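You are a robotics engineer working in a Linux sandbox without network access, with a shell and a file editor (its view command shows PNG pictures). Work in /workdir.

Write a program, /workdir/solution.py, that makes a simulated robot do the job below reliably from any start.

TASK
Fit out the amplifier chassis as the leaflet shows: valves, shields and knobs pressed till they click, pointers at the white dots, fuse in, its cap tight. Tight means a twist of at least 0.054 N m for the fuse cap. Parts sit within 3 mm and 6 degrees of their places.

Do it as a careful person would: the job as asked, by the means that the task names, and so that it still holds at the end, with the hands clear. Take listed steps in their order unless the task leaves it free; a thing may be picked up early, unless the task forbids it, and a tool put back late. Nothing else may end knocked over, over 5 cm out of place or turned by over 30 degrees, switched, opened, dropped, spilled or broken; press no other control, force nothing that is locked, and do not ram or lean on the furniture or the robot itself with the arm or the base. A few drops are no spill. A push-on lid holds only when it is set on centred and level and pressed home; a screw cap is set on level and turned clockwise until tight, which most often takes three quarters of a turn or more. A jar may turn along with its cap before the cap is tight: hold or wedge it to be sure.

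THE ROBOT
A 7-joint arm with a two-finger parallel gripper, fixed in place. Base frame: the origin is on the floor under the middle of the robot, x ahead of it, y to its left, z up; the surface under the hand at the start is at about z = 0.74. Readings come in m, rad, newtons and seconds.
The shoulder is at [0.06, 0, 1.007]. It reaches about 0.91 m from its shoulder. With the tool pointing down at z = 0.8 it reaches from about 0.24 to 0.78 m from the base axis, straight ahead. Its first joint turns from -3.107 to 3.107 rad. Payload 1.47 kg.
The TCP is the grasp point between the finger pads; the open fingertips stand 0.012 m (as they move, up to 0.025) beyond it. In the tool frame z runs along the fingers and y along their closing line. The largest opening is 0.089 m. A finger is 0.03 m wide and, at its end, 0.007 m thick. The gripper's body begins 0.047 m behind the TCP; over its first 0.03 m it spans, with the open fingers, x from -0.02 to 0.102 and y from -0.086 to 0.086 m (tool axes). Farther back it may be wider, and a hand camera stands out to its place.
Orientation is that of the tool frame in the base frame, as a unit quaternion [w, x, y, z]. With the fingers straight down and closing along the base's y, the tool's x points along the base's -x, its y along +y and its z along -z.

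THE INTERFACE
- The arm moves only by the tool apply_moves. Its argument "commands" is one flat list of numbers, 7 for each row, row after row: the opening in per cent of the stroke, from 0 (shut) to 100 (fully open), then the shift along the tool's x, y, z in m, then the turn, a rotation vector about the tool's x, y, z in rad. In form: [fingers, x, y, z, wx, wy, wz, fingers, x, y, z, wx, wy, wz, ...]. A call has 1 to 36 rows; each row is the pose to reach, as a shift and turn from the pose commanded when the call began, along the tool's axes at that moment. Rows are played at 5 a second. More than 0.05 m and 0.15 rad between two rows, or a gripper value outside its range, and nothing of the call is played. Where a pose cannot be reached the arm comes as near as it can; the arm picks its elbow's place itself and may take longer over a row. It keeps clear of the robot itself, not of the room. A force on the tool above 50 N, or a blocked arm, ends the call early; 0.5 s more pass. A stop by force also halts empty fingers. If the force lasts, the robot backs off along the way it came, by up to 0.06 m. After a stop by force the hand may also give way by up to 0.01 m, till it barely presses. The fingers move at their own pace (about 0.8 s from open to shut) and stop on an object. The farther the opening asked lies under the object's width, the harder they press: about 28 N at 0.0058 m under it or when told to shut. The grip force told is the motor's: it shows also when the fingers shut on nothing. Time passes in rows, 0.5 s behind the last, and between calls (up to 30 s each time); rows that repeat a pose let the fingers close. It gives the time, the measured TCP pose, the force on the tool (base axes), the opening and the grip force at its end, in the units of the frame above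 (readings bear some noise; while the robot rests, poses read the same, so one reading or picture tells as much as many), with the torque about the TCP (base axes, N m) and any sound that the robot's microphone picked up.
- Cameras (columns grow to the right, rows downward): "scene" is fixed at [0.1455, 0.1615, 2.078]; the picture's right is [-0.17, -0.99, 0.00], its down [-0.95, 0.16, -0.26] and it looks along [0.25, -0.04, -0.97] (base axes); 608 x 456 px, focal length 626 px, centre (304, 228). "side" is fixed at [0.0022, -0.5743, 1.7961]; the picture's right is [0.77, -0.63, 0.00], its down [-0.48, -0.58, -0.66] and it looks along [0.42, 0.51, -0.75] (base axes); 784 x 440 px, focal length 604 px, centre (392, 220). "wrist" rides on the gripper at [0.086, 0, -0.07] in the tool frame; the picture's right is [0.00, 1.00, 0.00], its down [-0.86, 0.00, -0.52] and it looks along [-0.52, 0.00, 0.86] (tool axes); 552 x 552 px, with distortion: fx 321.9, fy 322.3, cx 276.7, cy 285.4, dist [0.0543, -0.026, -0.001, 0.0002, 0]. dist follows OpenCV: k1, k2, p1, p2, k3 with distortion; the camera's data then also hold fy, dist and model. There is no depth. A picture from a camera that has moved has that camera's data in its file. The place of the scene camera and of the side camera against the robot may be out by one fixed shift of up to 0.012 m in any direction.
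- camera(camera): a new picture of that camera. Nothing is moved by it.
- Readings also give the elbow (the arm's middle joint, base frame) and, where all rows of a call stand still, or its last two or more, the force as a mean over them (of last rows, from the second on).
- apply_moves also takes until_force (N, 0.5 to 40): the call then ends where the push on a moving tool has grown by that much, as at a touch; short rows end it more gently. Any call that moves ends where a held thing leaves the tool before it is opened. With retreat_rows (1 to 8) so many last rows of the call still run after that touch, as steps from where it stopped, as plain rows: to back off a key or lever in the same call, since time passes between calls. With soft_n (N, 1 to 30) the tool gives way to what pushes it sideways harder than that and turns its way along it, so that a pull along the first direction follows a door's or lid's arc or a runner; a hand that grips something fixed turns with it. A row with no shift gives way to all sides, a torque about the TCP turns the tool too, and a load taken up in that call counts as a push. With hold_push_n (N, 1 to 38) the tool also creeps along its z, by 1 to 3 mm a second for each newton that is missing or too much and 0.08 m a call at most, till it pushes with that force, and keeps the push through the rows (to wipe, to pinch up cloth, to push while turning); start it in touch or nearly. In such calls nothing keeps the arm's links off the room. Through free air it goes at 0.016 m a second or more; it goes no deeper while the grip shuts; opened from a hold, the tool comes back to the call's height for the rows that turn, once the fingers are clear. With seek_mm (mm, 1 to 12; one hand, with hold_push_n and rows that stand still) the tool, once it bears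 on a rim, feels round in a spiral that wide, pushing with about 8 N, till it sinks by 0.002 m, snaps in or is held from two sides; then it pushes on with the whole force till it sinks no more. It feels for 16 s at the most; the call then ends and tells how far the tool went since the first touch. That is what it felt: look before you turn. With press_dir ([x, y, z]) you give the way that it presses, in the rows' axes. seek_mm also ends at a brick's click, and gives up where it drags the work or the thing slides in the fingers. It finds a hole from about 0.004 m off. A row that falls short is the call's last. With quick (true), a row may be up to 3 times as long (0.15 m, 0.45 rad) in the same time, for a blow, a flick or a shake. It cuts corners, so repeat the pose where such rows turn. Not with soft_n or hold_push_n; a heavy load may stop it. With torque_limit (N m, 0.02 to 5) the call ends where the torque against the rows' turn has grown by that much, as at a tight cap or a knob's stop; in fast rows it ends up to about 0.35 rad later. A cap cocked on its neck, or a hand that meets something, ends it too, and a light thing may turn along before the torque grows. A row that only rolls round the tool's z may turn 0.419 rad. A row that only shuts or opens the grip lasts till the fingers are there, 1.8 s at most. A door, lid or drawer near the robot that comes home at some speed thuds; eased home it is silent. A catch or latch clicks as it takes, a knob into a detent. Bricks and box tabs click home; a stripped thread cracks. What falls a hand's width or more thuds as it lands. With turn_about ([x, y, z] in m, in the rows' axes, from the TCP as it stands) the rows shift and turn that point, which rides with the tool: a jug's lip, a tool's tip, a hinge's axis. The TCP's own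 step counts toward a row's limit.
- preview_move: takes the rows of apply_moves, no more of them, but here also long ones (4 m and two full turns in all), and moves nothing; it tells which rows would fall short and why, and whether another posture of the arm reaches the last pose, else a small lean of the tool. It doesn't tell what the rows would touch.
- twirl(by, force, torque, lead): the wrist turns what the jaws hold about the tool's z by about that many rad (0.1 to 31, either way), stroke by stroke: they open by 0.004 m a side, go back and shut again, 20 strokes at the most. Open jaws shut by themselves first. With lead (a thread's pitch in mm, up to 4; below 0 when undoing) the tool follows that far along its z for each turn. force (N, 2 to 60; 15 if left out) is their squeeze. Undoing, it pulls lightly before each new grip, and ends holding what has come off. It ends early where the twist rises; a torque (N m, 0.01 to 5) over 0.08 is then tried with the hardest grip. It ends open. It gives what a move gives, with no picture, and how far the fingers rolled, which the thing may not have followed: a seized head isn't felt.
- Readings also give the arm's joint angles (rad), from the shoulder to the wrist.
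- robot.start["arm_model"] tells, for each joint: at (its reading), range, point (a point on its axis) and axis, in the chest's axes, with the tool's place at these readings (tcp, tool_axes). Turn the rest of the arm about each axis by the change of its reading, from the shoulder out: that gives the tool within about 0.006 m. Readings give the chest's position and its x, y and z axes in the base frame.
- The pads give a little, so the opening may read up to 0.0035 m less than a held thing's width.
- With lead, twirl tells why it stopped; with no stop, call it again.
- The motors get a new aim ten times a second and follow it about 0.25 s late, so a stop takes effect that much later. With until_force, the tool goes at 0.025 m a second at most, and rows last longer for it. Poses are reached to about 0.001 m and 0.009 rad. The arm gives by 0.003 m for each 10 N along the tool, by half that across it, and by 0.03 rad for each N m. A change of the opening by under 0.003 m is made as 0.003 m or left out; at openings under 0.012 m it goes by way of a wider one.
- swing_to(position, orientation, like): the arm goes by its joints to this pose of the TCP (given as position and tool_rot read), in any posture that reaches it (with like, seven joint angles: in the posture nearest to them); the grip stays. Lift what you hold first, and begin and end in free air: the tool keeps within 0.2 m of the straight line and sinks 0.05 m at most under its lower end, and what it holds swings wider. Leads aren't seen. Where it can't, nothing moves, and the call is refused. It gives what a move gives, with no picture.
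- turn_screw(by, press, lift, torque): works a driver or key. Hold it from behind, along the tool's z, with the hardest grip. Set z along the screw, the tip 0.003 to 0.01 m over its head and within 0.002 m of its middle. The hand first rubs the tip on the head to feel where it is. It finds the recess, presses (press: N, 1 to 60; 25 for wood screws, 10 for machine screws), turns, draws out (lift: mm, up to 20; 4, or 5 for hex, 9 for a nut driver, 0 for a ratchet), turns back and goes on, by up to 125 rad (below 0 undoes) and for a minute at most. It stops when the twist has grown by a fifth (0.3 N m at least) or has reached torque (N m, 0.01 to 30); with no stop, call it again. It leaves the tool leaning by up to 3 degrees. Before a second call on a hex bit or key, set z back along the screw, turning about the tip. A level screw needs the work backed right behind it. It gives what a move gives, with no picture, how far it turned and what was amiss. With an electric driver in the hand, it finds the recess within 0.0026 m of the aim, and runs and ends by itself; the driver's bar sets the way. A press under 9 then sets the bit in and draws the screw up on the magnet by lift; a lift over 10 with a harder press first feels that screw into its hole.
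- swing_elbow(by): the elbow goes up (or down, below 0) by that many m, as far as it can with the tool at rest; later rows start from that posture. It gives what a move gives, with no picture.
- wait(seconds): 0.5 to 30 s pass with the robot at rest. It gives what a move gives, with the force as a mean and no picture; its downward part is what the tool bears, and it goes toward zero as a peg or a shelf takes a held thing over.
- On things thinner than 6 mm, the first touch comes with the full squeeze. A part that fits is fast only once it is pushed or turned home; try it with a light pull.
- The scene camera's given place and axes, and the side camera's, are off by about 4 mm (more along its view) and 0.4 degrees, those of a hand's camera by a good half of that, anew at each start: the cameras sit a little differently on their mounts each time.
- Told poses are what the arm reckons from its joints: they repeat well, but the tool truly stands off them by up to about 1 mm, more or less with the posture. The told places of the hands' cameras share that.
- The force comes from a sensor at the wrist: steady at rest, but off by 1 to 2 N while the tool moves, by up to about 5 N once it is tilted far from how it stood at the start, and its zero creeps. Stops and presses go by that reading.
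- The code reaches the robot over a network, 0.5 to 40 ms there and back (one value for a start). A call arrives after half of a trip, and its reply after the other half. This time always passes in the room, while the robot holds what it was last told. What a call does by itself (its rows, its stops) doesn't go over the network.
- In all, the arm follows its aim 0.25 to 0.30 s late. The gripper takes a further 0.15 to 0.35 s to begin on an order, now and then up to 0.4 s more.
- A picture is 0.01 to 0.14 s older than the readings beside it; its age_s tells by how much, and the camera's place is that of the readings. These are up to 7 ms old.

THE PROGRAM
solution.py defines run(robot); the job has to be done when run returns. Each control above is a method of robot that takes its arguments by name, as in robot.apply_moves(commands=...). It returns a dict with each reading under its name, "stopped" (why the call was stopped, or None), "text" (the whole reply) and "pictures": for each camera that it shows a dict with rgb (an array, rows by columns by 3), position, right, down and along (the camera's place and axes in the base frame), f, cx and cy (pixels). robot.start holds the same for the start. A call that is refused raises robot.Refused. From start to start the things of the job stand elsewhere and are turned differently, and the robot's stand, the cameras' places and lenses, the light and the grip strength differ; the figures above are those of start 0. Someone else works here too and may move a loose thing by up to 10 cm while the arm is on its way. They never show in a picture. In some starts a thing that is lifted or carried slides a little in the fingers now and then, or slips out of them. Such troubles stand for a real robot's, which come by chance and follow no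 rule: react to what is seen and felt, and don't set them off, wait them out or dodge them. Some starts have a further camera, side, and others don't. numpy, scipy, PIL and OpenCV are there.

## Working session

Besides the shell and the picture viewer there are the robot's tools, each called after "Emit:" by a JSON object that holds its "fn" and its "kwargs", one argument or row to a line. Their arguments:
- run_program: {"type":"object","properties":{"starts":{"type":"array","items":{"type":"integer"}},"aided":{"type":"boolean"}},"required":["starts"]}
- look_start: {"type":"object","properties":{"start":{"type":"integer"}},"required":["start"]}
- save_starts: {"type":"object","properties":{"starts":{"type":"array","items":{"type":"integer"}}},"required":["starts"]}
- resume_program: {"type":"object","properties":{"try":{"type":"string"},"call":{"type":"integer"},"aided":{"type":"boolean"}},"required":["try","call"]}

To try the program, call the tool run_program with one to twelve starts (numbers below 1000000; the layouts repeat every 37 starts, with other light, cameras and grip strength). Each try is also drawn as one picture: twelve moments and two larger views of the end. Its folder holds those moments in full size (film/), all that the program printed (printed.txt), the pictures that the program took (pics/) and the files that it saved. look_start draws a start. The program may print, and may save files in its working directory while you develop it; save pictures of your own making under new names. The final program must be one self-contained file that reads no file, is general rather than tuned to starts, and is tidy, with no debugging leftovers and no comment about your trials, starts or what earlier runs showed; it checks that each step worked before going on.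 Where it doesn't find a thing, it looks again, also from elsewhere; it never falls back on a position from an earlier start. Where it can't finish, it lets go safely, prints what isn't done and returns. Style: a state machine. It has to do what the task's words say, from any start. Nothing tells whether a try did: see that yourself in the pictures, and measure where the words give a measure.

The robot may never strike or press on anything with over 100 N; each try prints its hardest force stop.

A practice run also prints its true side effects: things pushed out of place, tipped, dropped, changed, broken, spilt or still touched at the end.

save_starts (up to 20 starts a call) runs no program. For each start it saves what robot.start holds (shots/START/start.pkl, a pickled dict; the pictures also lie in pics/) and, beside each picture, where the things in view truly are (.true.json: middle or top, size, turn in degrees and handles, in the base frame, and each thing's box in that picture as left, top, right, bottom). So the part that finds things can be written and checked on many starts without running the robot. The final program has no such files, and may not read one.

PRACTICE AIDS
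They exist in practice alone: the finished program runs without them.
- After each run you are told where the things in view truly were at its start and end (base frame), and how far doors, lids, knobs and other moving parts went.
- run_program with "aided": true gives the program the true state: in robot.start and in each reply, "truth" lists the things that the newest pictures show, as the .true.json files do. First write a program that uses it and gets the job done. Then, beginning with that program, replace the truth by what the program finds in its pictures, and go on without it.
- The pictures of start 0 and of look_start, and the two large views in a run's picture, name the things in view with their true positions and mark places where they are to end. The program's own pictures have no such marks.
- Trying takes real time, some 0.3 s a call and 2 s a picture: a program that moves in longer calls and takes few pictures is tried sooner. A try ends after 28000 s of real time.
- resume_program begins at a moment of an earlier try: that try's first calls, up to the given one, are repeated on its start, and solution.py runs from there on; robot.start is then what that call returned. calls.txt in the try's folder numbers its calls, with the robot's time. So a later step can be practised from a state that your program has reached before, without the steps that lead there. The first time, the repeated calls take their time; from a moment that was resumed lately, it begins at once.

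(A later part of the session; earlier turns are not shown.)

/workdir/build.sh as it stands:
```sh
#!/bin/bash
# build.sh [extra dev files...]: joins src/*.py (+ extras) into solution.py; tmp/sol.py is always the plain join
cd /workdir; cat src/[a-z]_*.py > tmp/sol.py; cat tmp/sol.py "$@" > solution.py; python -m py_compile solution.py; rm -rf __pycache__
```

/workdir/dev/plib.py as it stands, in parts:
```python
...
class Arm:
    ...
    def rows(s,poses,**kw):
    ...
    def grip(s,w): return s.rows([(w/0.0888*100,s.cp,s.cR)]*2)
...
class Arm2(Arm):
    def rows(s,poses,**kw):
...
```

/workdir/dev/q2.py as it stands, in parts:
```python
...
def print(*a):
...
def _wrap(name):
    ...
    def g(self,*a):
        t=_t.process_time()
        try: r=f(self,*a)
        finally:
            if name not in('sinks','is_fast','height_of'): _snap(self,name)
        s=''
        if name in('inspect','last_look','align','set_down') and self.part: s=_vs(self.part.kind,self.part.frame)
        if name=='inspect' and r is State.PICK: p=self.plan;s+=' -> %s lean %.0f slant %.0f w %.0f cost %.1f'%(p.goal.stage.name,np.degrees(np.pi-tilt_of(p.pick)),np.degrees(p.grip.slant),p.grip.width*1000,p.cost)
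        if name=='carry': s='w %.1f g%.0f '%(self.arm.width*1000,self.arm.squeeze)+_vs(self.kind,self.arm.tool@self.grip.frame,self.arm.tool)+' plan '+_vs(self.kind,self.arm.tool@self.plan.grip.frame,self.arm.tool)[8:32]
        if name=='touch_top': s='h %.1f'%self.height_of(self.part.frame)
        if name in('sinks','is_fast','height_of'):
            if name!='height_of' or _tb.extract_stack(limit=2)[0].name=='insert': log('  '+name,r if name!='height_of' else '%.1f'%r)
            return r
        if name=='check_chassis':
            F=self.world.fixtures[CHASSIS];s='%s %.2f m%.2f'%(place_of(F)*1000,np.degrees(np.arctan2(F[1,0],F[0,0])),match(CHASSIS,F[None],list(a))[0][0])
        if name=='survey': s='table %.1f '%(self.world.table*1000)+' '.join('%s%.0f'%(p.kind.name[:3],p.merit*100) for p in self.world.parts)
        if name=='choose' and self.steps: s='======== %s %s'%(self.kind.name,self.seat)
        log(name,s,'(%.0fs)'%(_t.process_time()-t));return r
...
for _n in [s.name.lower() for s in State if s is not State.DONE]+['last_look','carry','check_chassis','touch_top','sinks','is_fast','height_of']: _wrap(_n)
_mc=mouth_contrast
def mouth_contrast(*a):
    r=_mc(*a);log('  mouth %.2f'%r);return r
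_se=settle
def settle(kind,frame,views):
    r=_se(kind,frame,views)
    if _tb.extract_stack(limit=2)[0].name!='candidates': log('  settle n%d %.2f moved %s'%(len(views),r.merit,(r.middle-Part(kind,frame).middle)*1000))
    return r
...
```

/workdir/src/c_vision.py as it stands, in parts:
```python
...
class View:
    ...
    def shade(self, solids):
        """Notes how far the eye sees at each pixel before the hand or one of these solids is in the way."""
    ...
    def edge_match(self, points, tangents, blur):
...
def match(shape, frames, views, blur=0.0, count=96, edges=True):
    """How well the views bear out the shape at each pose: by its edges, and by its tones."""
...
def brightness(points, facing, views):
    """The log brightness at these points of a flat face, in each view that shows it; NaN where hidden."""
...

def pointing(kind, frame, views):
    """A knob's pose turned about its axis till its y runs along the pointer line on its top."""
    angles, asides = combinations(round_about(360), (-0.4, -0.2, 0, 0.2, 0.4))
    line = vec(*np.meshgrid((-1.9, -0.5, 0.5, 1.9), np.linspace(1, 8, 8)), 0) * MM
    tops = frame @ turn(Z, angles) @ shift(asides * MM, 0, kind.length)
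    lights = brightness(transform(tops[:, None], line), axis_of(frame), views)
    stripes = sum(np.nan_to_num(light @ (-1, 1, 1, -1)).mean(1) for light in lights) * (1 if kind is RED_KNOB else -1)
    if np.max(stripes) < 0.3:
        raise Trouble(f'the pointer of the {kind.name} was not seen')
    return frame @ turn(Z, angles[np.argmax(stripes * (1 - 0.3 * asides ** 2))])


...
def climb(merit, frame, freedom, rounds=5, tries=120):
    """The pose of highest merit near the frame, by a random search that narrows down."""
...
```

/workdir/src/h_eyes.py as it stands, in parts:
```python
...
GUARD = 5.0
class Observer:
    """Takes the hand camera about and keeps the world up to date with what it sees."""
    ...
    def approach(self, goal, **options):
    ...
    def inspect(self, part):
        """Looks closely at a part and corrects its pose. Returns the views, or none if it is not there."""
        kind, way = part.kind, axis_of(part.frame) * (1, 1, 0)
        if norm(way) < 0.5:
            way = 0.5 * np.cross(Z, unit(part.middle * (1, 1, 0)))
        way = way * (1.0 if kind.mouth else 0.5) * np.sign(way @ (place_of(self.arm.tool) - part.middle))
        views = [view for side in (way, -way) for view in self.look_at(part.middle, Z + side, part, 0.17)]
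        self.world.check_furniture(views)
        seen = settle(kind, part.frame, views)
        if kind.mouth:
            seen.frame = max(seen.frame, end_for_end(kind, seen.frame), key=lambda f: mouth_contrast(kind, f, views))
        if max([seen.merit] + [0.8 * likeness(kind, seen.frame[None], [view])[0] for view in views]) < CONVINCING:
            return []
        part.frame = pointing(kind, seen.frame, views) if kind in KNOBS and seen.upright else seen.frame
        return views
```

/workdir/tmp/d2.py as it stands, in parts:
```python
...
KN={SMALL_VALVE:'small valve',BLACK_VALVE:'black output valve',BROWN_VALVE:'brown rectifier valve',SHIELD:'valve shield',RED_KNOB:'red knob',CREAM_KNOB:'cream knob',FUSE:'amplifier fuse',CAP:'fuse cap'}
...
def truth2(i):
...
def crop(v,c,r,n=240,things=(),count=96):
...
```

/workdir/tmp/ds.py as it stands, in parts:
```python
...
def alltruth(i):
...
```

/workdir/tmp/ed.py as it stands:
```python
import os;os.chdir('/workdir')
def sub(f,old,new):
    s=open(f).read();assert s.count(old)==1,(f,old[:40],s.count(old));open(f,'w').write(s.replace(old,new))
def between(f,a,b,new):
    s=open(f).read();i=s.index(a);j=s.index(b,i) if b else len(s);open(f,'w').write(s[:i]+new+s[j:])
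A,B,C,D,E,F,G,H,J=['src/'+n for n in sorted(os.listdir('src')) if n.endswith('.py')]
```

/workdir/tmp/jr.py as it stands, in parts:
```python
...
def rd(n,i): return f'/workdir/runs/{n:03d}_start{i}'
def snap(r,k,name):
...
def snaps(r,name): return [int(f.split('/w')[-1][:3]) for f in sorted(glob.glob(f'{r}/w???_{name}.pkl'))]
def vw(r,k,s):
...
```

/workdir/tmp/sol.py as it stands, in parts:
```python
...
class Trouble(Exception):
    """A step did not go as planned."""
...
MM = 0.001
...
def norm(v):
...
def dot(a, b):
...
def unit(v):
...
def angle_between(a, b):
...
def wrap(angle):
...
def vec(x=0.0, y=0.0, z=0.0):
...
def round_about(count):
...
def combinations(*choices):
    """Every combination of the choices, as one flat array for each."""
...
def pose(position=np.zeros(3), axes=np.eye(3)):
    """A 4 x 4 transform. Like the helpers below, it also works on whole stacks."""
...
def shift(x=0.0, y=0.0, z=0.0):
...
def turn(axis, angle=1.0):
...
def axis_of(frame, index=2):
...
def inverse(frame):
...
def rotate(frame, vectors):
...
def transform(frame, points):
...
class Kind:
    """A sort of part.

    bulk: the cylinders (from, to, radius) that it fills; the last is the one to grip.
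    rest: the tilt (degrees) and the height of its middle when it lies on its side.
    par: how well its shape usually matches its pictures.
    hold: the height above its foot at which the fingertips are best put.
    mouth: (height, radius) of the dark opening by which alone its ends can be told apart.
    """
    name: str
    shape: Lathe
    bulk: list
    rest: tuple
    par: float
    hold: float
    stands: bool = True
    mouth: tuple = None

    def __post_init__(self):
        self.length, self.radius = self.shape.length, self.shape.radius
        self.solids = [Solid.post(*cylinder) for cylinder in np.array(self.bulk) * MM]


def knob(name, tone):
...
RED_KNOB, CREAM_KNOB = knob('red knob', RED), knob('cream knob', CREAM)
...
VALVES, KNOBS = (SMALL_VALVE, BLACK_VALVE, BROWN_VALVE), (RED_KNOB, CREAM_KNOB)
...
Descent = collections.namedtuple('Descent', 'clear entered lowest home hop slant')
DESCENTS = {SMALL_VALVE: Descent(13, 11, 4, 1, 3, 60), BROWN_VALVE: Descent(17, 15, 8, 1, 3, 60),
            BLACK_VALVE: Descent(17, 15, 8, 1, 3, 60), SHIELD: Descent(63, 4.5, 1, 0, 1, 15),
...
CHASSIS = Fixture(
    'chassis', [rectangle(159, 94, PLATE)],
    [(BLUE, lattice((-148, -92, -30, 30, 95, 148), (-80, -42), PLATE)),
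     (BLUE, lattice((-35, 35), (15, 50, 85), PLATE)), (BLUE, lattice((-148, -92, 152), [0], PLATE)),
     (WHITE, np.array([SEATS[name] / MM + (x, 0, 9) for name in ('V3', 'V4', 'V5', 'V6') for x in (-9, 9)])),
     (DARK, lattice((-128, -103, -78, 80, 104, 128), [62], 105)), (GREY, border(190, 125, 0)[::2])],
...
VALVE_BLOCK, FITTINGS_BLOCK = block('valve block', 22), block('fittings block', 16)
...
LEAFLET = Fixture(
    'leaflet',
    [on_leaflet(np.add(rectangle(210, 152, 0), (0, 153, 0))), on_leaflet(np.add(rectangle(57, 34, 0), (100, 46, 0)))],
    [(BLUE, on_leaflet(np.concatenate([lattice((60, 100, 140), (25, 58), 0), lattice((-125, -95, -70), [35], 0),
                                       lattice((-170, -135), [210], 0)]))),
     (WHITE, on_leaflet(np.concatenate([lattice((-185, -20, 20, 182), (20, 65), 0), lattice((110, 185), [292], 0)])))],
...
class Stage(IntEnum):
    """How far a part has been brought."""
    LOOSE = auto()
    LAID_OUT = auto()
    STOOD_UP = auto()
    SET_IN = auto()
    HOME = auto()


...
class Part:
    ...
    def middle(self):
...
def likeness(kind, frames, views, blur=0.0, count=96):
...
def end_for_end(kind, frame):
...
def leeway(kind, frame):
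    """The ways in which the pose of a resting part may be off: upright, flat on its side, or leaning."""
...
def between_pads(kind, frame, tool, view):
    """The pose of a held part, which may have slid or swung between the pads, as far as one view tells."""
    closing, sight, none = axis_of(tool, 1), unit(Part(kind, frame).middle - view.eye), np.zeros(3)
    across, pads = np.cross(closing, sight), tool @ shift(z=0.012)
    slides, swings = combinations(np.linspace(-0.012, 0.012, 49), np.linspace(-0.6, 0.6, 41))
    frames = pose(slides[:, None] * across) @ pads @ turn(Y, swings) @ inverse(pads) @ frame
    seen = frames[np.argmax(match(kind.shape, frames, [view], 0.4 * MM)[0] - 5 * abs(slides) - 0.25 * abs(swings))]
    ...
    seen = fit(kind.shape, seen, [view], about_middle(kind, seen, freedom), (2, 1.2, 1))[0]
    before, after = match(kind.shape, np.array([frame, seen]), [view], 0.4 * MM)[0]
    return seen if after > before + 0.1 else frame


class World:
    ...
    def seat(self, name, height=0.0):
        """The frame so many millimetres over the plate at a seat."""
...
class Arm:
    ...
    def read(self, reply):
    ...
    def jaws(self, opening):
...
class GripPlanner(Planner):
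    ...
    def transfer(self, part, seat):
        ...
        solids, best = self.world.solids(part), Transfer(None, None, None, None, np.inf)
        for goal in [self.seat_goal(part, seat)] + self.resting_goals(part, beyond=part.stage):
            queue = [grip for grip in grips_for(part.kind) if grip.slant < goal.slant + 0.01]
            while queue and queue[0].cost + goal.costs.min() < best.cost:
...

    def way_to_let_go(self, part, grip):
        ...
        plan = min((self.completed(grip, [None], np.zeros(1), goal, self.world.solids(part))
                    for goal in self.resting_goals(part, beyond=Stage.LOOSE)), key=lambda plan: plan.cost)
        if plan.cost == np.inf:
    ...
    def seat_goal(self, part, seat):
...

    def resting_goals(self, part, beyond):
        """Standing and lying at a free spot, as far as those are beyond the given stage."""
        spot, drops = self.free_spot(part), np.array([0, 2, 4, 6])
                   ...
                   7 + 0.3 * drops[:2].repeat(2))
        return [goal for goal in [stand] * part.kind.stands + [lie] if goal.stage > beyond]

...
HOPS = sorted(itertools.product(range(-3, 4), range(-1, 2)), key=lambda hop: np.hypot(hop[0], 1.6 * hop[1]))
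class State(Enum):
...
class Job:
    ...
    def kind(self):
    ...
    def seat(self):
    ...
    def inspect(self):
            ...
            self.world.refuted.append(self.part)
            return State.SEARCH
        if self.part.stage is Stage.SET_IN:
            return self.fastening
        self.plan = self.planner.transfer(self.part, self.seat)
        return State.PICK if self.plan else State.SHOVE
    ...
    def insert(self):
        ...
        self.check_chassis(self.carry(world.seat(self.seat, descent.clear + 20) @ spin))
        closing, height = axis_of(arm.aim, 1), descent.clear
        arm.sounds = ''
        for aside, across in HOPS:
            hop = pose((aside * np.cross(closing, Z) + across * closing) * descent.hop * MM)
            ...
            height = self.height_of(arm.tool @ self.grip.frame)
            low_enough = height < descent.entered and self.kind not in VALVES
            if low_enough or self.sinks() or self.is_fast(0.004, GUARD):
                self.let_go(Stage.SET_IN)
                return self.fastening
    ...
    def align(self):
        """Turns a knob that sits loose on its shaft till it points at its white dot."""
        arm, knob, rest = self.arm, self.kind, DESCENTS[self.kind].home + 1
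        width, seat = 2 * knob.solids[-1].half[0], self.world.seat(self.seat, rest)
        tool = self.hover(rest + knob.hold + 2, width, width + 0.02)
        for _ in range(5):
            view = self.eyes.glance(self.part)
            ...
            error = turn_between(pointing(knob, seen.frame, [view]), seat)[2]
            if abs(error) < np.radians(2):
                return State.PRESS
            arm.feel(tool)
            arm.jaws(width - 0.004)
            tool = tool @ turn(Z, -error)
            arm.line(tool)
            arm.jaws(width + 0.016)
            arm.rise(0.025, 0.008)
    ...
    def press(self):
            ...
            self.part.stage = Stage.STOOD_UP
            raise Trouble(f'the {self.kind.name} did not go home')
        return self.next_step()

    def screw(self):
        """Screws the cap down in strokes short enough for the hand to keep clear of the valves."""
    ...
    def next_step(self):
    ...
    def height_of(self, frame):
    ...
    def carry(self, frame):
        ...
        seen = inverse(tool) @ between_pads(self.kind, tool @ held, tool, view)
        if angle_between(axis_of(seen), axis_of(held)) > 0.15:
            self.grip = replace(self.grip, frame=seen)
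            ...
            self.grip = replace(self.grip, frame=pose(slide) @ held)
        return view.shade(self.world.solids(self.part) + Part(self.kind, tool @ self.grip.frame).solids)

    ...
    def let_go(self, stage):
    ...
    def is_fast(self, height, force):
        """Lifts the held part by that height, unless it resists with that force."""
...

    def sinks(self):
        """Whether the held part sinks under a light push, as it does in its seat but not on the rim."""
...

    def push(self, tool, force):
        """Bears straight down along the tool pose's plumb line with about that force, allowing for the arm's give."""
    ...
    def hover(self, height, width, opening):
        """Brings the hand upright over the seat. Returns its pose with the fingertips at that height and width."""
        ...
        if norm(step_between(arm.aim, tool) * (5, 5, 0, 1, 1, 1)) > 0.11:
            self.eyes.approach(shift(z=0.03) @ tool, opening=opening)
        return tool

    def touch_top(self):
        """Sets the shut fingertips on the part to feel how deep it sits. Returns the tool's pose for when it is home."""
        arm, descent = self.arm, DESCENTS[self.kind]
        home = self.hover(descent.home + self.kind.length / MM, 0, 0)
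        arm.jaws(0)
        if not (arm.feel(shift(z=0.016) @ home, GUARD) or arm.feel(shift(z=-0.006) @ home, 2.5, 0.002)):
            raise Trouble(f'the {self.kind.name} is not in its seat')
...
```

```bash
cd /workdir/tmp; cat > k6.py <<'E'
import glob,re,sys,numpy as np
for r in sorted(glob.glob('/workdir/runs/%s_start*'%sys.argv[1])):
    M={}
    for l in open(r+'/moves.txt'):
        m=re.match(r'c(\d+) t\S+ p\[(.*?)\] f\[(.*?)\].* g([\d.]+) q',l)
        if m: M[int(m[1])]=(float(m[2].split()[2]),[float(x) for x in m[3].split()],'snap' in l,float(m[4]))
    cur='';row=''
    for l in open(r+'/log.txt'):
        m=re.match(r'\[\d+ c(\d+) p\d+\]\s+(\S+) (.*)',l)
        if not m: continue
        c=int(m[1])
        if m[2]=='choose': cur=m[3][9:12]
        if m[2]=='inspect' and 'slant' in l: sl=l.split('slant ')[1].split()[0]
        if m[2]=='height_of': row+=' h'+m[3]
        if m[2]=='sinks':
            a,b,d=M[c-2],M[c-1],M[c];row+='(%.1f %.1f f%.0f%s)'%(a[0]-b[0],a[0]-d[0],b[1][2],' S'*(b[2] or d[2] or a[2]))
        if row and (m[2]=='touch_top' or 'PRINT' in l): print(cur,'s'+sl,r.split('start')[1],row,'>',m[3][:7] if m[2]=='touch_top' else m[3][:40]);row=''
E
python k6.py '01[45]' | sort | awk '{k=$1; $1=""; if(k!=p){printf "\n%s:",k; p=k}; printf "%s;",$0}' | sed 's/> h />/g; s/ (;/;/g; s/ (0;/;/g'
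```

```text
bla: s0 14 h11.9(3.7 3.7 f5) >8.5; s0 19 h11.6(2.3 1.9 f7) >11.4; s0 21 h11.6(4.0 3.9 f5) >8.4; s0 24 h11.2(3.9 3.9 f5) >7.6; s0 26 h11.7(4.2 4.2 f4) >7.7; s0 35 h11.9(4.6 4.5 f5) >7.8; s15 13 h11.3(1.9 1.6 f6) >9.9; s15 14 h11.4(3.5 3.5 f4) >8.8; s15 20 h11.9(4.1 4.1 f5) >7.3; s15 21 h11.4(3.7 3.7 f5) >8.2; s15 25 h11.7(3.9 3.9 f4) >8.2; s15 26 h11.9(3.9 4.0 f5) >7.8; s15 35 h11.1(4.4 4.3 f6) >8.1; s15 9 h11.2(4.0 3.9 f3) >8.5; s38 9 h12.2(3.4 3.5 f5) >8.8; s45 25 h13.1(4.5 4.4 f4) >8.7; s60 13 h11.7(2.3 2.0 f7) >9.8; s60 19 h12.4(2.2 1.8 f5) >12.2; s60 20 h12.0(3.9 3.8 f5) >7.5; s60 24 h12.6(3.5 3.4 f5) >8.3;
bro: s0 13 h11.3(2.2 1.9 f7) >9.9; s0 14 h11.7(4.8 4.8 f5) >8.3; s0 19 h11.5(2.1 4.0 f7) >8.2; s0 20 h11.2(3.4 3.4 f4) >7.7; s0 21 h11.2(3.9 4.0 f6) >7.5; s0 24 h11.3(4.0 4.0 f6) >7.2; s0 25 h11.6(4.0 4.0 f5) >8.0; s0 26 h11.3(4.4 4.4 f6) >7.0; s0 35 h11.7(3.9 3.9 f3) >8.4; s0 9 h11.4(2.2 3.1 f7) >9.1;
cre: s0 13 h3.5 >2.6; s0 14 h3.8 >5.1; s0 19 h12.3(5.6 6.1 f1) >4.2; s0 20 h12.9 h4.4 >3.3; s0 21 h12.2 h13.7 h9.3 h13.1 h14.0 h13.8 h13.6 h13.4 h13.6 h13.2 h13.7 h13.3 h13.1 h13.8 h13.7 h12.7 h13.9 h12.4 h12.2 h14.3 h14.2 > insert: the cream knob would not go in a; s0 21 h3.7 >4.0; s0 24 h4.2 >3.9; s0 25 h11.8 h13.6 h10.9 h13.1 h13.7 h13.6 h13.5 h13.8 h13.7 h13.3 h13.5 h13.5 h13.2 h13.7 h13.7 h13.0 h13.9 h13.0 h12.8 h14.1 h13.9 > insert: the cream knob would not go in a; s0 25 h12.1 h14.0 h12.4 h13.0 h14.2 h13.5 h13.7 h13.5 h13.6 h13.6 h13.5 h13.4 h13.2 h13.7 h13.6 h12.9 h13.8 h12.8 h12.6 h13.8 h14.0 > insert: the cream knob would not go in a; s0 25 h12.1 h14.2 h4.7 >4.1; s0 25 h12.3 h13.9 h12.2 h13.8 h13.9 h13.7 h13.4 h13.9 h12.6 h13.3 h13.5 h13.2 h13.2 h13.7 h13.6 h12.9 h13.7 h12.7 h12.6 h13.6 h13.4 > insert: the cream knob would not go in a; s0 26 h4.2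 >3.6; s0 35 h11.8(6.1 6.6 f0) >4.3; s0 9 h11.7 h14.2 h12.5 h14.2 h13.9 h14.1 h14.1 h14.0 h14.1 h14.0 h13.8 h13.9 h13.9 h14.1 h13.7 h13.9 h13.7 h13.9 h13.6 h13.7 h13.7 > insert: the cream knob would not go in a; s0 9 h12.0 h12.5 h14.1 h12.3 h13.5 h12.5 h13.9 h14.1 h13.8 h13.8 h13.7 h13.8 h13.7 h13.7 h13.5 h13.6 h13.6 h13.5 h13.7 h13.5 h13.6 > insert: the cream knob would not go in a; s0 9 h12.2 h12.8 h14.2 h12.9 h14.1 h11.3 h13.9 h14.1 h13.7 h14.1 h13.7 h14.1 h13.8 h14.1 h13.7 h13.7 h13.8 h14.0 h13.7 h13.9 h13.7 > insert: the cream knob would not go in a; s0 9 h12.4 h12.5 h14.0 h12.8 h14.2 h12.7 h14.1 h14.0 h14.0 h13.9 h13.8 h13.8 h13.6 h13.8 h13.6 h13.6 h13.9 h13.7 h13.5 h13.7 h13.7 > insert: the cream knob would not go in a; s0 9 h12.5 h12.9 h14.1 h12.2 h14.0 h12.3 h13.8 h13.8 h13.8 h13.7 h13.8 h13.6 h13.5 h13.7 h13.6 h13.4 h13.7 h13.6 h13.4 h13.4 h13.4 > insert: the cream knob would not go in a; s0 9 h12.8 h11.9 h14.0 h12.2 h13.9 h6.7 >4.4;
fus: s0 13 h-6.0 >-11.5; s0 14 h-3.6 >-8.8; s0 14 h5.7 >6.5; s0 19 h-3.5 >-9.8; s0 19 h5.6 >6.0; s0 20 h-0.2 h1.0 h0.1 h-4.7 >-10.5; s0 20 h5.0 >4.7; s0 21 h12.2 h12.0 h11.4 h11.9 h11.8 h11.8 h11.9 h11.8 h11.5 h11.8 h-6.3 >-9.5; s0 21 h9.4 h6.2 >6.1; s0 24 h-5.5 >-9.6; s0 24 h5.9 >5.9; s0 25 h-6.1 >-9.3; s0 25 h6.6 >6.7; s0 26 h-5.7 >-9.8; s0 26 h6.7 >6.5; s0 9 h7.8 h8.9 h8.5 h-5.5 >-9.2; s0 9 h8.9 h9.6 h9.1 h6.0 >6.6; s15 35 h5.5 >6.3; s45 35 h7.0(8.1 7.7 f0) >-9.6;
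red: s0 13 h10.6 h11.9 h13.1 h10.2 h13.0 h13.0 h13.0 h13.1 h13.0 h13.3 h12.9 h13.0 h12.5 h12.9 h12.7 h12.5 h12.7 h12.7 h12.4 h12.8 h12.3 > insert: the red knob would not go in at; s0 13 h11.2 h12.3 h13.7 h12.0 h12.9 h13.0 h13.1 h13.0 h13.3 h12.7 h13.0 h12.8 h12.8 h13.1 h12.9 h12.6 h13.2 h12.4 h12.3 h12.7 h12.8 > insert: the red knob would not go in at; s0 13 h3.3 >2.2; s0 19 h11.5(6.8 6.5 f-1) >3.7; s0 20 h4.5 >3.9; s0 21 h11.6 h13.1 h11.3 h11.7 h13.2 h13.1 h13.0 h12.4 h13.1 h12.8 h13.3 h12.9 h12.8 h13.3 h13.1 h12.5 h13.6 h12.5 h12.3 h13.1 h13.3 > insert: the red knob would not go in at; s0 21 h12.0 h13.1 h7.7 >3.1; s0 21 h8.4 h12.2 h14.3 h13.1 h13.2 h13.7 h13.8 h14.1 h14.2 h13.3 h14.4 h13.2 h13.4 h14.1 h14.3 h12.9 h14.0 h13.2 h13.2 h14.1 h14.0 > insert: the red knob would not go in at; s0 24 h4.8 >4.0; s0 25 h11.9 h12.0 h14.3 h11.0 >3.8; s0 25 h12.4 h14.4 h12.3 h14.6 h14.7 h14.8 h14.8 h14.2 h14.2 h14.7 h14.0 h14.4 h14.1 h14.3 h14.0 h14.2 h13.9 h13.8 h13.9 h14.3 h13.8 > insert: the red knob would not go in at; s0 26 h4.4 >4.0; s0 35 h4.4 >4.0; s0 9 h11.8 h12.0 h13.7 h12.5 h13.5 h14.0 h13.7 h13.6 h13.3 h13.8 h13.4 h13.5 h13.6 h13.3 h13.2 h13.5 h13.1 h13.3 h13.0 h13.0 h13.2 > insert: the red knob would not go in at; s0 9 h12.4 h14.2 h11.5 h13.1 h14.3 h14.1 h14.1 h14.1 h14.0 h13.9 h13.9 h14.0 h13.7 h13.9 h13.9 h13.6 h13.7 h13.4 h13.1 h13.8 h13.6 > insert: the red knob would not go in at; s0 9 h12.8 h14.3 h13.9 h13.6 h14.3 h14.1 h14.2 h13.1 h14.1 h13.7 h14.2 h13.6 h13.9 h13.9 h14.1 h13.6 h14.0 h13.4 h13.2 h14.1 h14.0 > insert: the red knob would not go in at; s0 9 h12.9 h14.1 h14.6 h13.1 h14.1 h13.8 h13.8 h13.9 h14.3 h13.7 h14.3 h13.3 h16.6 h17.5 h17.4 h16.2 h17.6 h16.2 h16.3 h17.4 h17.4 > insert: the red knob would not go in at; s0 9 h14.2 h13.8 h16.3 h14.4 h15.7 h14.6 h15.8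 h16.2 h16.1 h15.5 h16.2 h15.8 h15.7 h16.0 h15.9 h15.5 h15.8 h15.7 h15.6 h15.4 h15.7 > insert: the red knob would not go in at; s0 9 h4.0 >5.0; s15 14 h11.8(7.9 7.9 f1) >5.2;
shi: s0 13 h1.4 >1.1; s0 13 h1.4 >1.1; s0 14 h1.9 >3.4; s0 19 h1.3 >2.3; s0 19 h1.3 >2.5; s0 20 h1.0 >1.5; s0 20 h1.1 >1.6; s0 21 h1.5 >2.2; s0 21 h7.0 h7.7 h1.2 >2.3; s0 24 h0.7 >2.0; s0 24 h1.6 >2.3; s0 25 h1.9 >2.6; s0 25 h2.0 >3.0; s0 26 h1.7 >2.0; s0 26 h7.0 h7.9 h7.1 h1.7 >2.1; s0 35 h1.8 >3.1; s0 9 h2.1 >3.2; s15 14 h8.1(0.4 0.6 f10) h1.5 >3.3; s15 35 h8.0(6.1 6.2 f1) >2.8; s15 9 h8.1 h1.7 >2.9;
sma: s0 1 h7.5(2.3 2.3 f9) >6.2; s0 13 h7.3(2.5 2.5 f9) >5.2; s0 19 h7.1(1.8 1.8 f8) >6.9; s0 20 h6.8(1.6 1.6 f8) >6.0; s0 20 h7.1(2.0 2.0 f8) >5.9; s0 24 h7.3(1.9 2.2 f8) >6.2; s0 26 h7.4(2.4 2.5 f8) >6.1; s0 27 h10.0(1.4 1.0 f8) >8.7; s0 27 h7.9(2.7 2.7 f9) >5.9; s0 35 h7.3(2.0 1.9 f8) >7.0; s0 35 h7.6(2.2 1.9 f9) >8.7; s0 9 h7.1(2.6 2.6 f9) >7.0; s15 14 h6.8(1.9 1.8 f8) > press: no clear way for the arm; s15 14 h6.9(2.1 2.0 f8) >7.0; s15 16 h7.5(1.8 1.1 f10) >11.3; s15 21 h6.9(1.7 1.6 f8) >6.7; s15 21 h9.6(2.5 2.6 f9) >6.5; s15 25 h7.3(2.3 2.3 f9) >6.6; s15 25 h7.8(2.5 2.5 f8) >6.7; s15 31 h8.0(1.7 0.8 f8) >8.8; s15 9 h7.0(2.2 2.2 f9) >6.8; s15 9 h8.7(2.1 2.0 f9) >7.4; s30 14 h8.8(1.6 0.8 f8) > press: the small valve is not in its sea; s30 14 h8.9(2.6 2.5 f8) >6.8; s30 19 h7.4(2.3 2.3 f7) >6.1; s30 20 h7.6(2.2 2.1 f8) >5.4; s30 21 h7.9(2.3 2.3 f8) >6.1; s30 24 h8.3(1.8 1.5 f8) >8.1; s30 26 h8.0(1.9 0.8 f8) >8.5; s30 26 h8.6(2.9 2.8 f9) >5.7; s30 35 h8.3(3.1 3.1 f8) >6.5; s45 1 h7.3(1.5 0.5 f9) >8.8; s45 25 h8.9(2.7 2.6 f9) >6.8; s45 31 h9.0(2.7 2.6 f8) >6.6; s60 13 h6.7(1.3 1.0 f8) >6.7; s60 13 h7.5(2.0 1.7 f9) >6.9; s60 14 h6.7(0.1 -0.1 f11) h6.7(0.1 0.0 f11) h6.8(1.4 0.7 f9) >9.1; s60 19 h7.5(2.2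 2.2 f8) >6.2; s60 24 h8.0(1.4 0.5 f8) >8.5;
```

```bash
cd /workdir/tmp; cat > k7.py <<'E'
import glob,re,sys,numpy as np
n=0
for r in sorted(glob.glob('/workdir/runs/%s_start*'%sys.argv[1])):
    for l in open(r+'/log.txt'):
        if 'choose ==' in l: cur=l.split('== ')[1][:3]
        if 'slant' in l: sl=l.split('slant ')[1].split()[0]
        if '] carry' in l and 'true-est' in l:
            v=re.findall(r'\[([-\d. ]+)\]',l)
            if len(v)<2: continue
            a,b=[np.array(x.split(),float) for x in v[:2]];n+=1
            if max(np.linalg.norm(a),np.linalg.norm(b))>2.6: print(r[-11:],l.split()[2],cur,'s'+sl,'after',a,'plan',b,l.split('tilt ')[1].split()[0])
print(n)
E
python k7.py '01[345]'; cat h4.py
```

```text
014_start13 p95] cre s105 after [-1.   0.6  2.4] plan [-1.1  0.6  2.3] 100/101
014_start21 p147] fus s0 after [ 3.4 -0.5  2.4] plan [ 0.3 -0.5 -0.6] 0/0
015_start14 p56] sma s60 after [4.9 0.3 2.8] plan [ 0.1  0.3 -1.9] 0/0
015_start14 p97] shi s90 after [ 1.6  0.6 -2. ] plan [ 1.4  0.6 -1.7] 89/90
015_start14 p101] shi s60 after [ 5.2 -0.4  1.2] plan [ 1.4 -0.4 -0.9] 0/0
015_start14 p105] shi s0 after [-0.2  0.1 -2.2] plan [-0.3  0.1 -2.9] 1/0
015_start14 p131] fus s0 after [ 1.4  0.4 -2.5] plan [ 0.5  0.4 -2.3] 0/0
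015_start16 p140] sma s15 after [-4.4 -0.4 -2.6] plan [-4.8 -0.4 -3.2] 0/0
218
from jr import *
for r in sum([sorted(glob.glob('/workdir/runs/'+a)) for a in sys.argv[1:]],[]):
    for nm in ('check_hold','carry'):
      for k in snaps(r,nm):
        s=snap(r,k,nm)
        if not s['grip']: continue
        G=s['grip'][0]
        if nm=='carry':
            kp=max(j for j in snaps(r,'pick') if j<=k)
            if kp==k: continue
            G=snap(r,kp,'pick')['grip'][0]
        v=vw(r,k,s);kind=s['part'].kind;f=v.tool@G
        g=between_pads(kind,f,v.tool,v);d=norm(Part(kind,g).middle-Part(kind,f).middle)*1000;a=np.degrees(angle_between(axis_of(g),axis_of(f)))
        T=[t for t in v.truth if t['name']==KN[kind]];t=min(T,key=lambda t:norm(Part(kind,f).middle-t['centre'])) if T else None
        e=t and rotate(inverse(v.tool),t['centre']-Part(kind,f).middle)*1000
        if d>1.7 or a>5.5 or (t and 2.2<norm(e)<20):
            print(r[-11:].replace('start',''),k,kind.name[:2]+kind.name[-1],'w%.0f d%.1f a%.0f'%(v.width*1000,d,a),t and (e.round(1),t['tilt'])[0],t and t['tilt'],match(kind.shape,np.array([f,g]),[v],.4*MM)[0])
```

```bash
cd /workdir/tmp; cat > h5.py <<'E'
from jr import *
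import sol
rng=np.random.default_rng(0);rows=[]
def raw(kind,f,v):
    g=between_pads(kind,f,v.tool,v);b,a=match(kind.shape,np.array([f,g]),[v],.4*MM)[0];return g,b,a
for r in sum([sorted(glob.glob('/workdir/runs/'+a)) for a in sys.argv[1:]],[]):
      for k in snaps(r,'carry'):
        s=snap(r,k,'carry')
        if not s['grip'] or 'start16' in r: continue
        kp=max(j for j in snaps(r,'pick') if j<=k)
        if kp==k: continue
        G=snap(r,kp,'pick')['grip'][0]
        v=vw(r,k,s);kind=s['part'].kind;f=v.tool@G;m=Part(kind,f).middle
        g,b,a=raw(kind,f,v);d=norm(Part(kind,g).middle-m)*1000;an=angle_between(axis_of(g),axis_of(f))
        if d>2.4 or an>.15: print('FALSE',r[-11:],k,kind.name,'%.1f %.2f %.2f %.2f'%(d,an,b,a))
        sight=unit(m-v.eye);f2=pose(np.cross(axis_of(v.tool,1),sight)*rng.choice([-1,1])*.004)@f
        g,b2,a2=raw(kind,f2,v);rows.append((b,b2,a2,norm(Part(kind,g).middle-m)*1000,list(KN).index(kind)))
R=np.array(rows);ok=R[:,3]<2
print(len(R),'found',ok.mean(),'true b quantiles',np.quantile(R[:,0],[.02,.1,.5]),'slid b',np.quantile(R[:,1],[.5,.9,.98]))
for th in (.1,.15,.2,.25): print(th,(ok&(R[:,2]-R[:,1]>th)).mean(),(~ok&(R[:,2]-R[:,1]>th)).mean())
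for th in (1.5,2,2.5,3): print(th,(ok&(R[:,2]>th*R[:,1])).mean())
E
python h5.py '014*' '015*'
```

```text
FALSE /014_start9 70 black valve 3.3 0.19 0.29 0.41
FALSE /014_start9 71 black valve 3.5 0.22 0.24 0.41
FALSE /014_start9 80 red knob 3.3 0.10 0.09 0.59
FALSE /014_start9 90 red knob 2.9 0.09 0.18 0.61
FALSE 015_start14 56 small valve 6.9 0.00 0.36 0.59
FALSE 015_start14 101 shield 4.3 0.13 0.29 0.43
218 found 0.9311926605504587 true b quantiles [0.23 0.31 0.44] slid b [0.17 0.31 0.38]
0.1 0.9311926605504587 0.06422018348623854
0.15 0.9128440366972477 0.06422018348623854
0.2 0.8577981651376146 0.05504587155963303
0.25 0.7339449541284404 0.05045871559633028
1.5 0.908256880733945
2 0.7110091743119266
2.5 0.591743119266055
3 0.48623853211009177
```

```bash
cd /workdir/tmp; cat > e2.py <<'E'
from ed import *
between(C,"def mouth_contrast(","def pointing(",'''def mouth_match(kind, frame, views):
    """How much better than chance the views show the rim of a part's opening; 0 where they cannot tell."""
    if not kind.mouth:
        return 0.0
    (height, radius), around = kind.mouth, round_about(36)
    rim = transform(frame, vec(radius * np.cos(around), radius * np.sin(around), height) * MM)
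    along, facing = rotate(frame, vec(-np.sin(around), np.cos(around))), axis_of(frame) * (1 if height else -1)
    found, shown = sum(np.ravel(view.edge_match(rim[None], along[None], 0.3 * MM))
                       for view in views if angle_between(view.eye - rim[0], facing) < 1.25) + np.zeros(2)
    return found / shown - 0.25 if shown > 0.5 else 0.0


''')
sub(B,"mouth: (height, radius) of the dark opening by which alone its ends can be told apart.","mouth: (height, radius) of the opening that tells its ends apart, where they look much alike.")
between(H,"        seen = settle(kind, part.frame, views)\n","        if max([seen.merit]",'''        starts = [part.frame] + [end_for_end(kind, part.frame)] * bool(kind.mouth)
        starts += [climb(lambda frames: likeness(kind, frames, views, 1.5 * MM, 32), frame, 2 * leeway(kind, frame), 3)
                   for frame in starts]
        seen = max((settle(kind, frame, views) for frame in starts),
                   key=lambda guess: guess.merit + mouth_match(kind, guess.frame, views))
''')
sub(D,"return seen if after > before + 0.1 else frame","return seen if after > before + 0.25 else frame")
between(J,"        if angle_between(axis_of(seen), axis_of(held)) > 0.15:","        return view.shade(",'''        slide, askew = transform(seen, middle) - transform(held, middle), angle_between(axis_of(seen), axis_of(held)) > 0.15
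        if askew or norm(slide) > 2.4 * MM:
            print(f'The {self.kind.name} has slid in the fingers.')
            self.grip = replace(self.grip, frame=seen if askew else pose(slide) @ held)
''')
sub(J,"""        if self.part.stage is Stage.SET_IN:
            return self.fastening
""","""        if self.part.stage >= Stage.STOOD_UP and not self.part.upright:
            self.part.stage = Stage.LOOSE
            raise Trouble(f'the {self.kind.name} is not upright')
        if self.part.stage is Stage.SET_IN:
            return self.fastening
""")
sub(J,"        closing, height = axis_of(arm.aim, 1), descent.clear\n","        closing, height, rim = axis_of(arm.aim, 1), descent.clear, 0\n")
sub(J,"for aside, across in HOPS:","for aside, across in HOPS[:5] + HOPS:")
between(J,"            low_enough = height <","                self.let_go(Stage.SET_IN)",'''            rim = max(rim, height) if self.kind in VALVES else height
            low_enough = height < descent.entered and self.kind not in VALVES
            if low_enough or self.pushed_height() < rim - 1.4 or 'snap' in arm.sounds or self.is_fast(0.004, GUARD):
''')
between(J,"    def sinks(self):","    def push(self",'''    def pushed_height(self):
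        """The height of the held part after a light push, under which it sinks in its seat but not on the rim."""
        start = self.arm.aim
        self.push(start, 12)
        self.push(start, 0)
        return self.height_of(self.arm.tool @ self.grip.frame)

''')
sub(B,"SMALL_VALVE: Descent(13, 11, 4, 1, 3, 60)","SMALL_VALVE: Descent(13, 11, 4, 1, 2, 60)")
sub(G,"for goal in self.resting_goals(part, beyond=Stage.LOOSE)), key","for goal in self.resting_goals(part)), key")
sub(G,"""        for goal in [self.seat_goal(part, seat)] + self.resting_goals(part, beyond=part.stage):
""","""        rests = [goal for goal in self.resting_goals(part)[0 if part.kind.stands else 1:] if goal.stage > part.stage]
        for goal in [self.seat_goal(part, seat)] + rests:
""")
sub(G,'''    def resting_goals(self, part, beyond):
        """Standing and lying at a free spot, as far as those are beyond the given stage."""''','''    def resting_goals(self, part):
        """Standing and lying at a free spot."""''')
sub(G,"        return [goal for goal in [stand] * part.kind.stands + [lie] if goal.stage > beyond]","        return [stand, lie]")
q='dev/q2.py'
s=open(q).read().replace("'sinks'","'pushed_height'")
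a=s.index('_mc=mouth');b=s.index('_se=settle');s=s[:a]+s[b:]
s=s.replace("name!='candidates'","name in('last_look','align')").replace("r if name!='height_of' else","r if name=='is_fast' else")
s+='''_ins=Observer.inspect
def _insp(self,part):
    r=_ins(self,part)
    if r: log('  seen n%d %.2f mouth %.2f'%(len(r),likeness(part.kind,part.frame[None],r)[0],mouth_match(part.kind,part.frame,r)))
    return r
Observer.inspect=_insp
'''
open(q,'w').write(s)
E
python e2.py; cd ..; ./build.sh >/dev/null; cd tmp; cat > k8.py <<'E'
from jr import *
def pt(kind,frame,views,A,pen,lo,hi,xs=(-1.9,-.5,.5,1.9)):
    angles, asides = combinations(round_about(360), A)
    line = vec(*np.meshgrid(xs, np.linspace(lo, hi, 12)), 0) * MM
    tops = frame @ turn(Z, angles) @ shift(asides * MM, 0, kind.length)
    lights = brightness(transform(tops[:, None], line), axis_of(frame), views)
    stripes = sum(np.nan_to_num(light @ (-1, 1, 1, -1)).mean(1) for light in lights) * (1 if kind is RED_KNOB else -1)
    k=np.argmax(stripes * (1 - pen * asides ** 2));f=frame @ turn(Z, angles[k]);return np.degrees(np.arctan2(f[1,0],f[0,0])),asides[k]
R=[]
for r in sorted(glob.glob('/workdir/runs/01[2-5]_start*')):
  for nm in ('align','inspect'):
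    for k in snaps(r,nm):
        s=snap(r,k,nm);p=s['part']
        if not p or p.kind not in KNOBS or not p.upright: continue
        views=[vw(r,j,s) for j in ((k,) if nm=='align' else (k-1,k))];T=[t for t in views[-1].truth if t['name']==KN[p.kind]]
        if not T or T[0]['tilt']>3: continue
        f=settle(p.kind,s['w'].seat('VOLUME' if p.kind is RED_KNOB else 'TONE',3) if nm=='align' else p.frame,views)
        if f.merit<.5: continue
        f=f.frame;W=np.linspace(-1.2,1.2,25)
        o=[pt(p.kind,f,views,(-.4,-.2,0,.2,.4),.3,1,8),pt(p.kind,f,views,W,0,1,8),pt(p.kind,f,views,W,.02,.5,8.2),pt(p.kind,f,views,W,.06,.5,8.2),pt(p.kind,f,views,W,.02,.5,8.2,(-1.5,-.6,.6,1.5))]
        R.append([nm=='align',p.kind is RED_KNOB]+[(a-T[0]['yaw']+180)%360-180 for a,_ in o]+[o[1][1]])
R=np.array(R)
for a in (1,0):
  for c in (1,0):
    Q=R[(R[:,0]==a)&(R[:,1]==c)][:,2:];print('align' if a else 'insp','red' if c else 'cream',len(Q),'rms',np.sqrt((Q**2).mean(0)),'max',abs(Q).max(0))
E
python k8.py
```

```text
align red 11 rms [1.59 0.77 0.74 0.86 0.72 0.28] max [3.54 1.34 1.14 1.54 1.54 0.6 ]
align cream 11 rms [1.72 0.66 0.67 1.28 0.67 0.25] max [3.17 1.17 1.2  2.17 1.17 0.4 ]
insp red 22 rms [0.64 0.71 0.67 0.67 0.6  0.07] max [1.  1.  1.  1.  1.  0.2]
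insp cream 22 rms [1.48 1.37 1.04 1.   0.98 0.2 ] max [4.  4.  3.  2.  2.  0.4]
```

```bash
cd /workdir/tmp; cat > e3.py <<'E'
from ed import *
sub(C,"combinations(round_about(360), (-0.4, -0.2, 0, 0.2, 0.4))","combinations(round_about(360), np.linspace(-1, 1, 21))")
sub(C,"(-1.9, -0.5, 0.5, 1.9), np.linspace(1, 8, 8)","(-1.5, -0.6, 0.6, 1.5), np.linspace(0.5, 8.2, 12)")
sub(C,"(1 - 0.3 * asides ** 2)","(1 - 0.02 * asides ** 2)")
sub(D,"    SET_IN = auto()\n","    SET_IN = auto()\n    PRESSED = auto()\n")
sub(J,"        if self.part.stage is Stage.SET_IN:\n            return self.fastening","        if self.part.stage >= Stage.SET_IN:\n            return self.fastening")
sub(J,'''"""Turns a knob that sits loose on its shaft till it points at its white dot."""''','''"""Turns a knob on its shaft till it points at its white dot: before it is pressed home, and if need be after."""''')
sub(J,"""        tool = self.hover(rest + knob.hold + 2, width, width + 0.02)
""","""        tool, pressed = self.hover(rest + knob.hold + 2, width, width + 0.02), self.part.stage is Stage.PRESSED
""")
sub(J,"""            if abs(error) < np.radians(2):
                return State.PRESS
""","""            if abs(error) < np.radians(4 if pressed else 2):
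                return self.next_step() if pressed else State.PRESS
""")
sub(J,"            arm.line(tool)\n","            arm.line(tool, torque_limit=0.2)\n")
sub(J,"""            raise Trouble(f'the {self.kind.name} did not go home')
        return self.next_step()
""","""            raise Trouble(f'the {self.kind.name} did not go home')
        self.part.stage = Stage.PRESSED
        return State.ALIGN if self.kind in KNOBS else self.next_step()
""")
sub(J,"""            self.eyes.approach(shift(z=0.03) @ tool, opening=opening)
        return tool
""","""            self.eyes.approach(shift(z=0.03) @ tool, opening=opening)
        arm.jaws(opening)
        return tool
""")
sub(J,"""/ MM, 0, 0)
        arm.jaws(0)
""","""/ MM, 0, 0)
""")
sub(J,"""            return State.SEARCH
        return State.INSPECT if self.part and""","""            return State.SEARCH
        if self.arm.holding:
            self.arm.jaws(self.arm.width + 0.012)
        return State.INSPECT if self.part and""")
E
python e3.py; cd ..; ./build.sh > /dev/null; cd tmp; grep -l GripPlanner *.py; cat ds.py | head -30; python - <<'E'
from ds import *
for t in alltruth(27): print(t['name'],t['centre'],t['size'],t['yaw'],t.get('tilt'))
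E
```

```text
c8.py
c9.py
r2.py
sol.py
import glob,pickle,numpy as np
from truth import truth
S=[2,8,9,14,17,21,24,25,26,30,35]
def alltruth(i):
    T=list(truth(i))
    for f in glob.glob(f'/workdir/runs/009_start{i}/v_*.pkl'):
        for t in pickle.load(open(f,'rb'))['truth']:
            if not any(u['name']==t['name'] and np.linalg.norm(np.array(u['centre'])-t['centre'])<.012 for u in T): T.append(t)
    return T
amplifier chassis [0.289, 0.512, 0.796] [0.32, 0.19, 0.113] 48.0 0
amplifier fuse [0.466, 0.259, 0.761] [0.006, 0.006, 0.032] -43.0 0
black output valve [-0.01, 0.652, 0.756] [0.032, 0.032, 0.091] 172.0 92
black output valve [0.168, 0.724, 0.795] [0.032, 0.032, 0.091] -42.0 0
brown rectifier valve [0.176, 0.629, 0.792] [0.037, 0.037, 0.085] -42.0 0
cream knob [0.474, 0.368, 0.751] [0.025, 0.025, 0.02] 129.0 100
fittings block [0.534, 0.28, 0.748] [0.14, 0.2, 0.016] -43.0 0
fuse cap [0.517, 0.211, 0.767] [0.022, 0.022, 0.023] -43.0 0
red knob [0.559, 0.256, 0.766] [0.025, 0.025, 0.02] 7.0 0
small valve [0.124, 0.676, 0.784] [0.022, 0.022, 0.057] -42.0 0
small valve [0.132, 0.58, 0.784] [0.022, 0.022, 0.057] -42.0 0
small valve [0.222, 0.741, 0.751] [0.022, 0.022, 0.057] 141.0 90
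valve shield [0.553, 0.352, 0.787] [0.028, 0.028, 0.062] -43.0 0
valve shield [0.604, 0.304, 0.787] [0.028, 0.028, 0.062] -43.0 0
```

```bash
cd /workdir/tmp
cat c9.py | head -30; cat truth.py | head -14; cat > k9.py <<'E'
from jr import *
# heading of axis vs truth yaw, and roll, for lying parts
seen=set()
for r in sorted(glob.glob('/workdir/runs/01[45]_start*')):
    k=snaps(r,'survey')[0];s=snap(r,k,'survey');T=truth2(r);o=[]
    for p in s['w'].parts:
        if abs(p.frame[2,2])<.9:
            t=[t for t in T if t['name']==KN[p.kind] and norm(p.middle-t['centre'])<.008]
            if t: o.append('%s%d'%(p.kind.name[:2],np.degrees(wrap(np.arctan2(p.frame[1,2],p.frame[0,2])-np.radians(t[0]['yaw'])))))
    print(r[-7:],*o)
E
python k9.py
```

```text
from d2 import *
W=load('worlds.pkl')
for i in map(int,sys.argv[1:]):
    F,bare,D=W[i];w=World();w.fixtures={FX[n]:f for n,f in F.items()};w.bare=bare
    w.parts=[Part([k for k in KN if KN[k]==n][0],f) for n,f in D]
    pl=GripPlanner(Kinematics(load(f'../shots/{i}/start.pkl')),w);s=f'\n{i}:';t0=time.time()
    for kind,seat in LEAFLET_STEPS:
        p=min((p for p in w.parts if p.kind is kind and not p.seat),key=lambda p:p.upright);f0=p.frame
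        for f in [f0]+[end_for_end(kind,f0)]*(kind is CAP or (kind is SHIELD and not p.upright)):
            p.frame=f;r=''
            for n in range(4):
                try: t=pl.transfer(p,pl.goals(p,seat))
                except Trouble as e: r+=' NONE';break
                p.frame=t.put@t.grip.frame
                r+=f" {'seat' if t.final else 'stand' if p.upright else 'lie'}{'E' if t.grip.width==kind.length else ''}({np.degrees(np.pi-tilt_of(t.pick)):.0f},{np.degrees(t.grip.slant):.0f},c{t.cost:.1f})"
                if t.final: break
                p.frame[2,3]+=w.table-p.frame[2,3] if p.upright else w.table+kind.rest[1]*MM-p.middle[2]
            if n or 'NONE' in r or t.cost>2.5: s+=f" | {kind.name[:5]}{kind.name[-1]} t{np.degrees(tilt_of(f)):.0f}"+r
        p.frame=w.seat(seat,DESCENTS[kind].home);p.seat=seat
    print(s,'%.0fs'%(time.time()-t0),end='',flush=True)
import json,pickle,numpy as np,os
def truth(i):
    th={}
    for j in (i%37,i%37+37,i%37+74,i%37+111):
      for c in ['scene','side','wrist']:
        f=f'/workdir/shots/{j}/pics/000_{c}.true.json'
        if not os.path.exists(f): continue
        for t in json.load(open(f))['things']:
            if not any(k[0]==t['name'] and np.linalg.norm(np.array(k[1])-t['centre'])<0.012 for k in th):
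                th[(t['name'],tuple(t['centre']))]=t
    return [t for k,t in sorted(th.items())]
if __name__=='__main__':
  for i in range(37):
    T=truth(i)
_start1
start13 sm90 sm89 bl-53 cr-89
start14 sm0 sm90 sh89
start20 sm89 bl83 sh-2
start21 sm0 sh35
start24 sm-89 sm-89 bl83 sh89
start25 sm-90 bl89 fu90 cr-102
start26 sm89 sm0
start35 sm90 cr78
_start9 bl85 sh-89
_start1 sm1 sm-90 cr100
start14 sm0 sm90 sh89
start16 sm-4 sh89
start19 sm0 sm0 bl-92 sh-89
start27 sm0 bl50 cr0
start31 sm0 sm90 sh-89 sh-90
start35 sm91 cr78
```

```bash
cd /workdir/tmp; cat > k10.py <<'E'
from jr import *
ims=[]
for i in (1,31,27):
    r=rd(15,i);k=snaps(r,'shove')[0];s=snap(r,k,'shove');p=s['part'];w=s['w']
    B=w.fixtures[VALVE_BLOCK];iB=inverse(B)
    print(i,'mid',p.middle,'in block frame',transform(iB,p.middle)*1000,'axis',rotate(iB,axis_of(p.frame)),'shoulder',transform(iB,vec(.06,0,.74))*1000,'r %.3f'%norm(p.middle[:2]-(.06,0)))
    print('  chassis corners',(transform(iB,w.fixtures[CHASSIS] and 0) if 0 else transform(iB@w.fixtures[CHASSIS],vec((-.16,-.16,.16,.16),(-.095,.095,-.095,.095))))[:,:2].ravel()*1000,'leaflet',transform(iB@w.fixtures[LEAFLET],vec((-.21,.21),-.0965))[:,:2].ravel()*1000)
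    print('  others',[(q.kind.name[:2],(transform(iB,q.middle)*1000).round().tolist()) for q in w.parts if q is not p and norm(q.middle-p.middle)<.15])
    ims.append(crop(vw(r,k,s),p.middle,.11,400))
import os;os.remove('a.png')
cv2.imwrite('a.png',np.hstack(ims))
E
sed -i 's/(transform(iB,w.fixtures\[CHASSIS\] and 0) if 0 else /(/' k10.py; python k10.py
```

```text
1 mid [0.27 0.6  0.75] in block frame [95.44 85.98 10.6 ] axis [-0.35 -0.94  0.  ] shoulder [ 325.57 -502.29    0.15] r 0.632
  chassis corners [ 109.07  -73.49  127.64  115.6   427.53 -104.78  446.11   84.31] leaflet [154.58 262.48 561.14 157.05]
  others [('bl', [-35.0, 65.0, 55.0]), ('br', [35.0, -0.0, 52.0]), ('sm', [156.0, 11.0, 84.0])]
31 mid [0.17 0.65 0.75] in block frame [92.17 60.43 10.6 ] axis [0.25 0.97 0.  ] shoulder [ 503.91 -458.77   -0.34] r 0.663
  chassis corners [129.2  -81.9  117.97 107.77 448.64 -62.98 437.41 126.68] leaflet [119.8  128.99 518.8  260.13]
  others [('bl', [-35.0, 65.0, 55.0]), ('br', [35.0, 0.0, 52.0]), ('sm', [162.0, 9.0, 84.0])]
27 mid [0.22 0.74 0.75] in block frame [ -6.85 113.98  10.6 ] axis [-1.   -0.06  0.  ] shoulder [ 372.23 -541.93    0.45] r 0.758
  chassis corners [ 290.84 -169.95  100.84 -169.3   291.93  150.05  101.93  150.7 ] leaflet [176.61 244.2  588.2  160.57]
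  others [('bl', [-35.0, 65.0, 55.0]), ('br', [35.0, -0.0, 52.0])]
```

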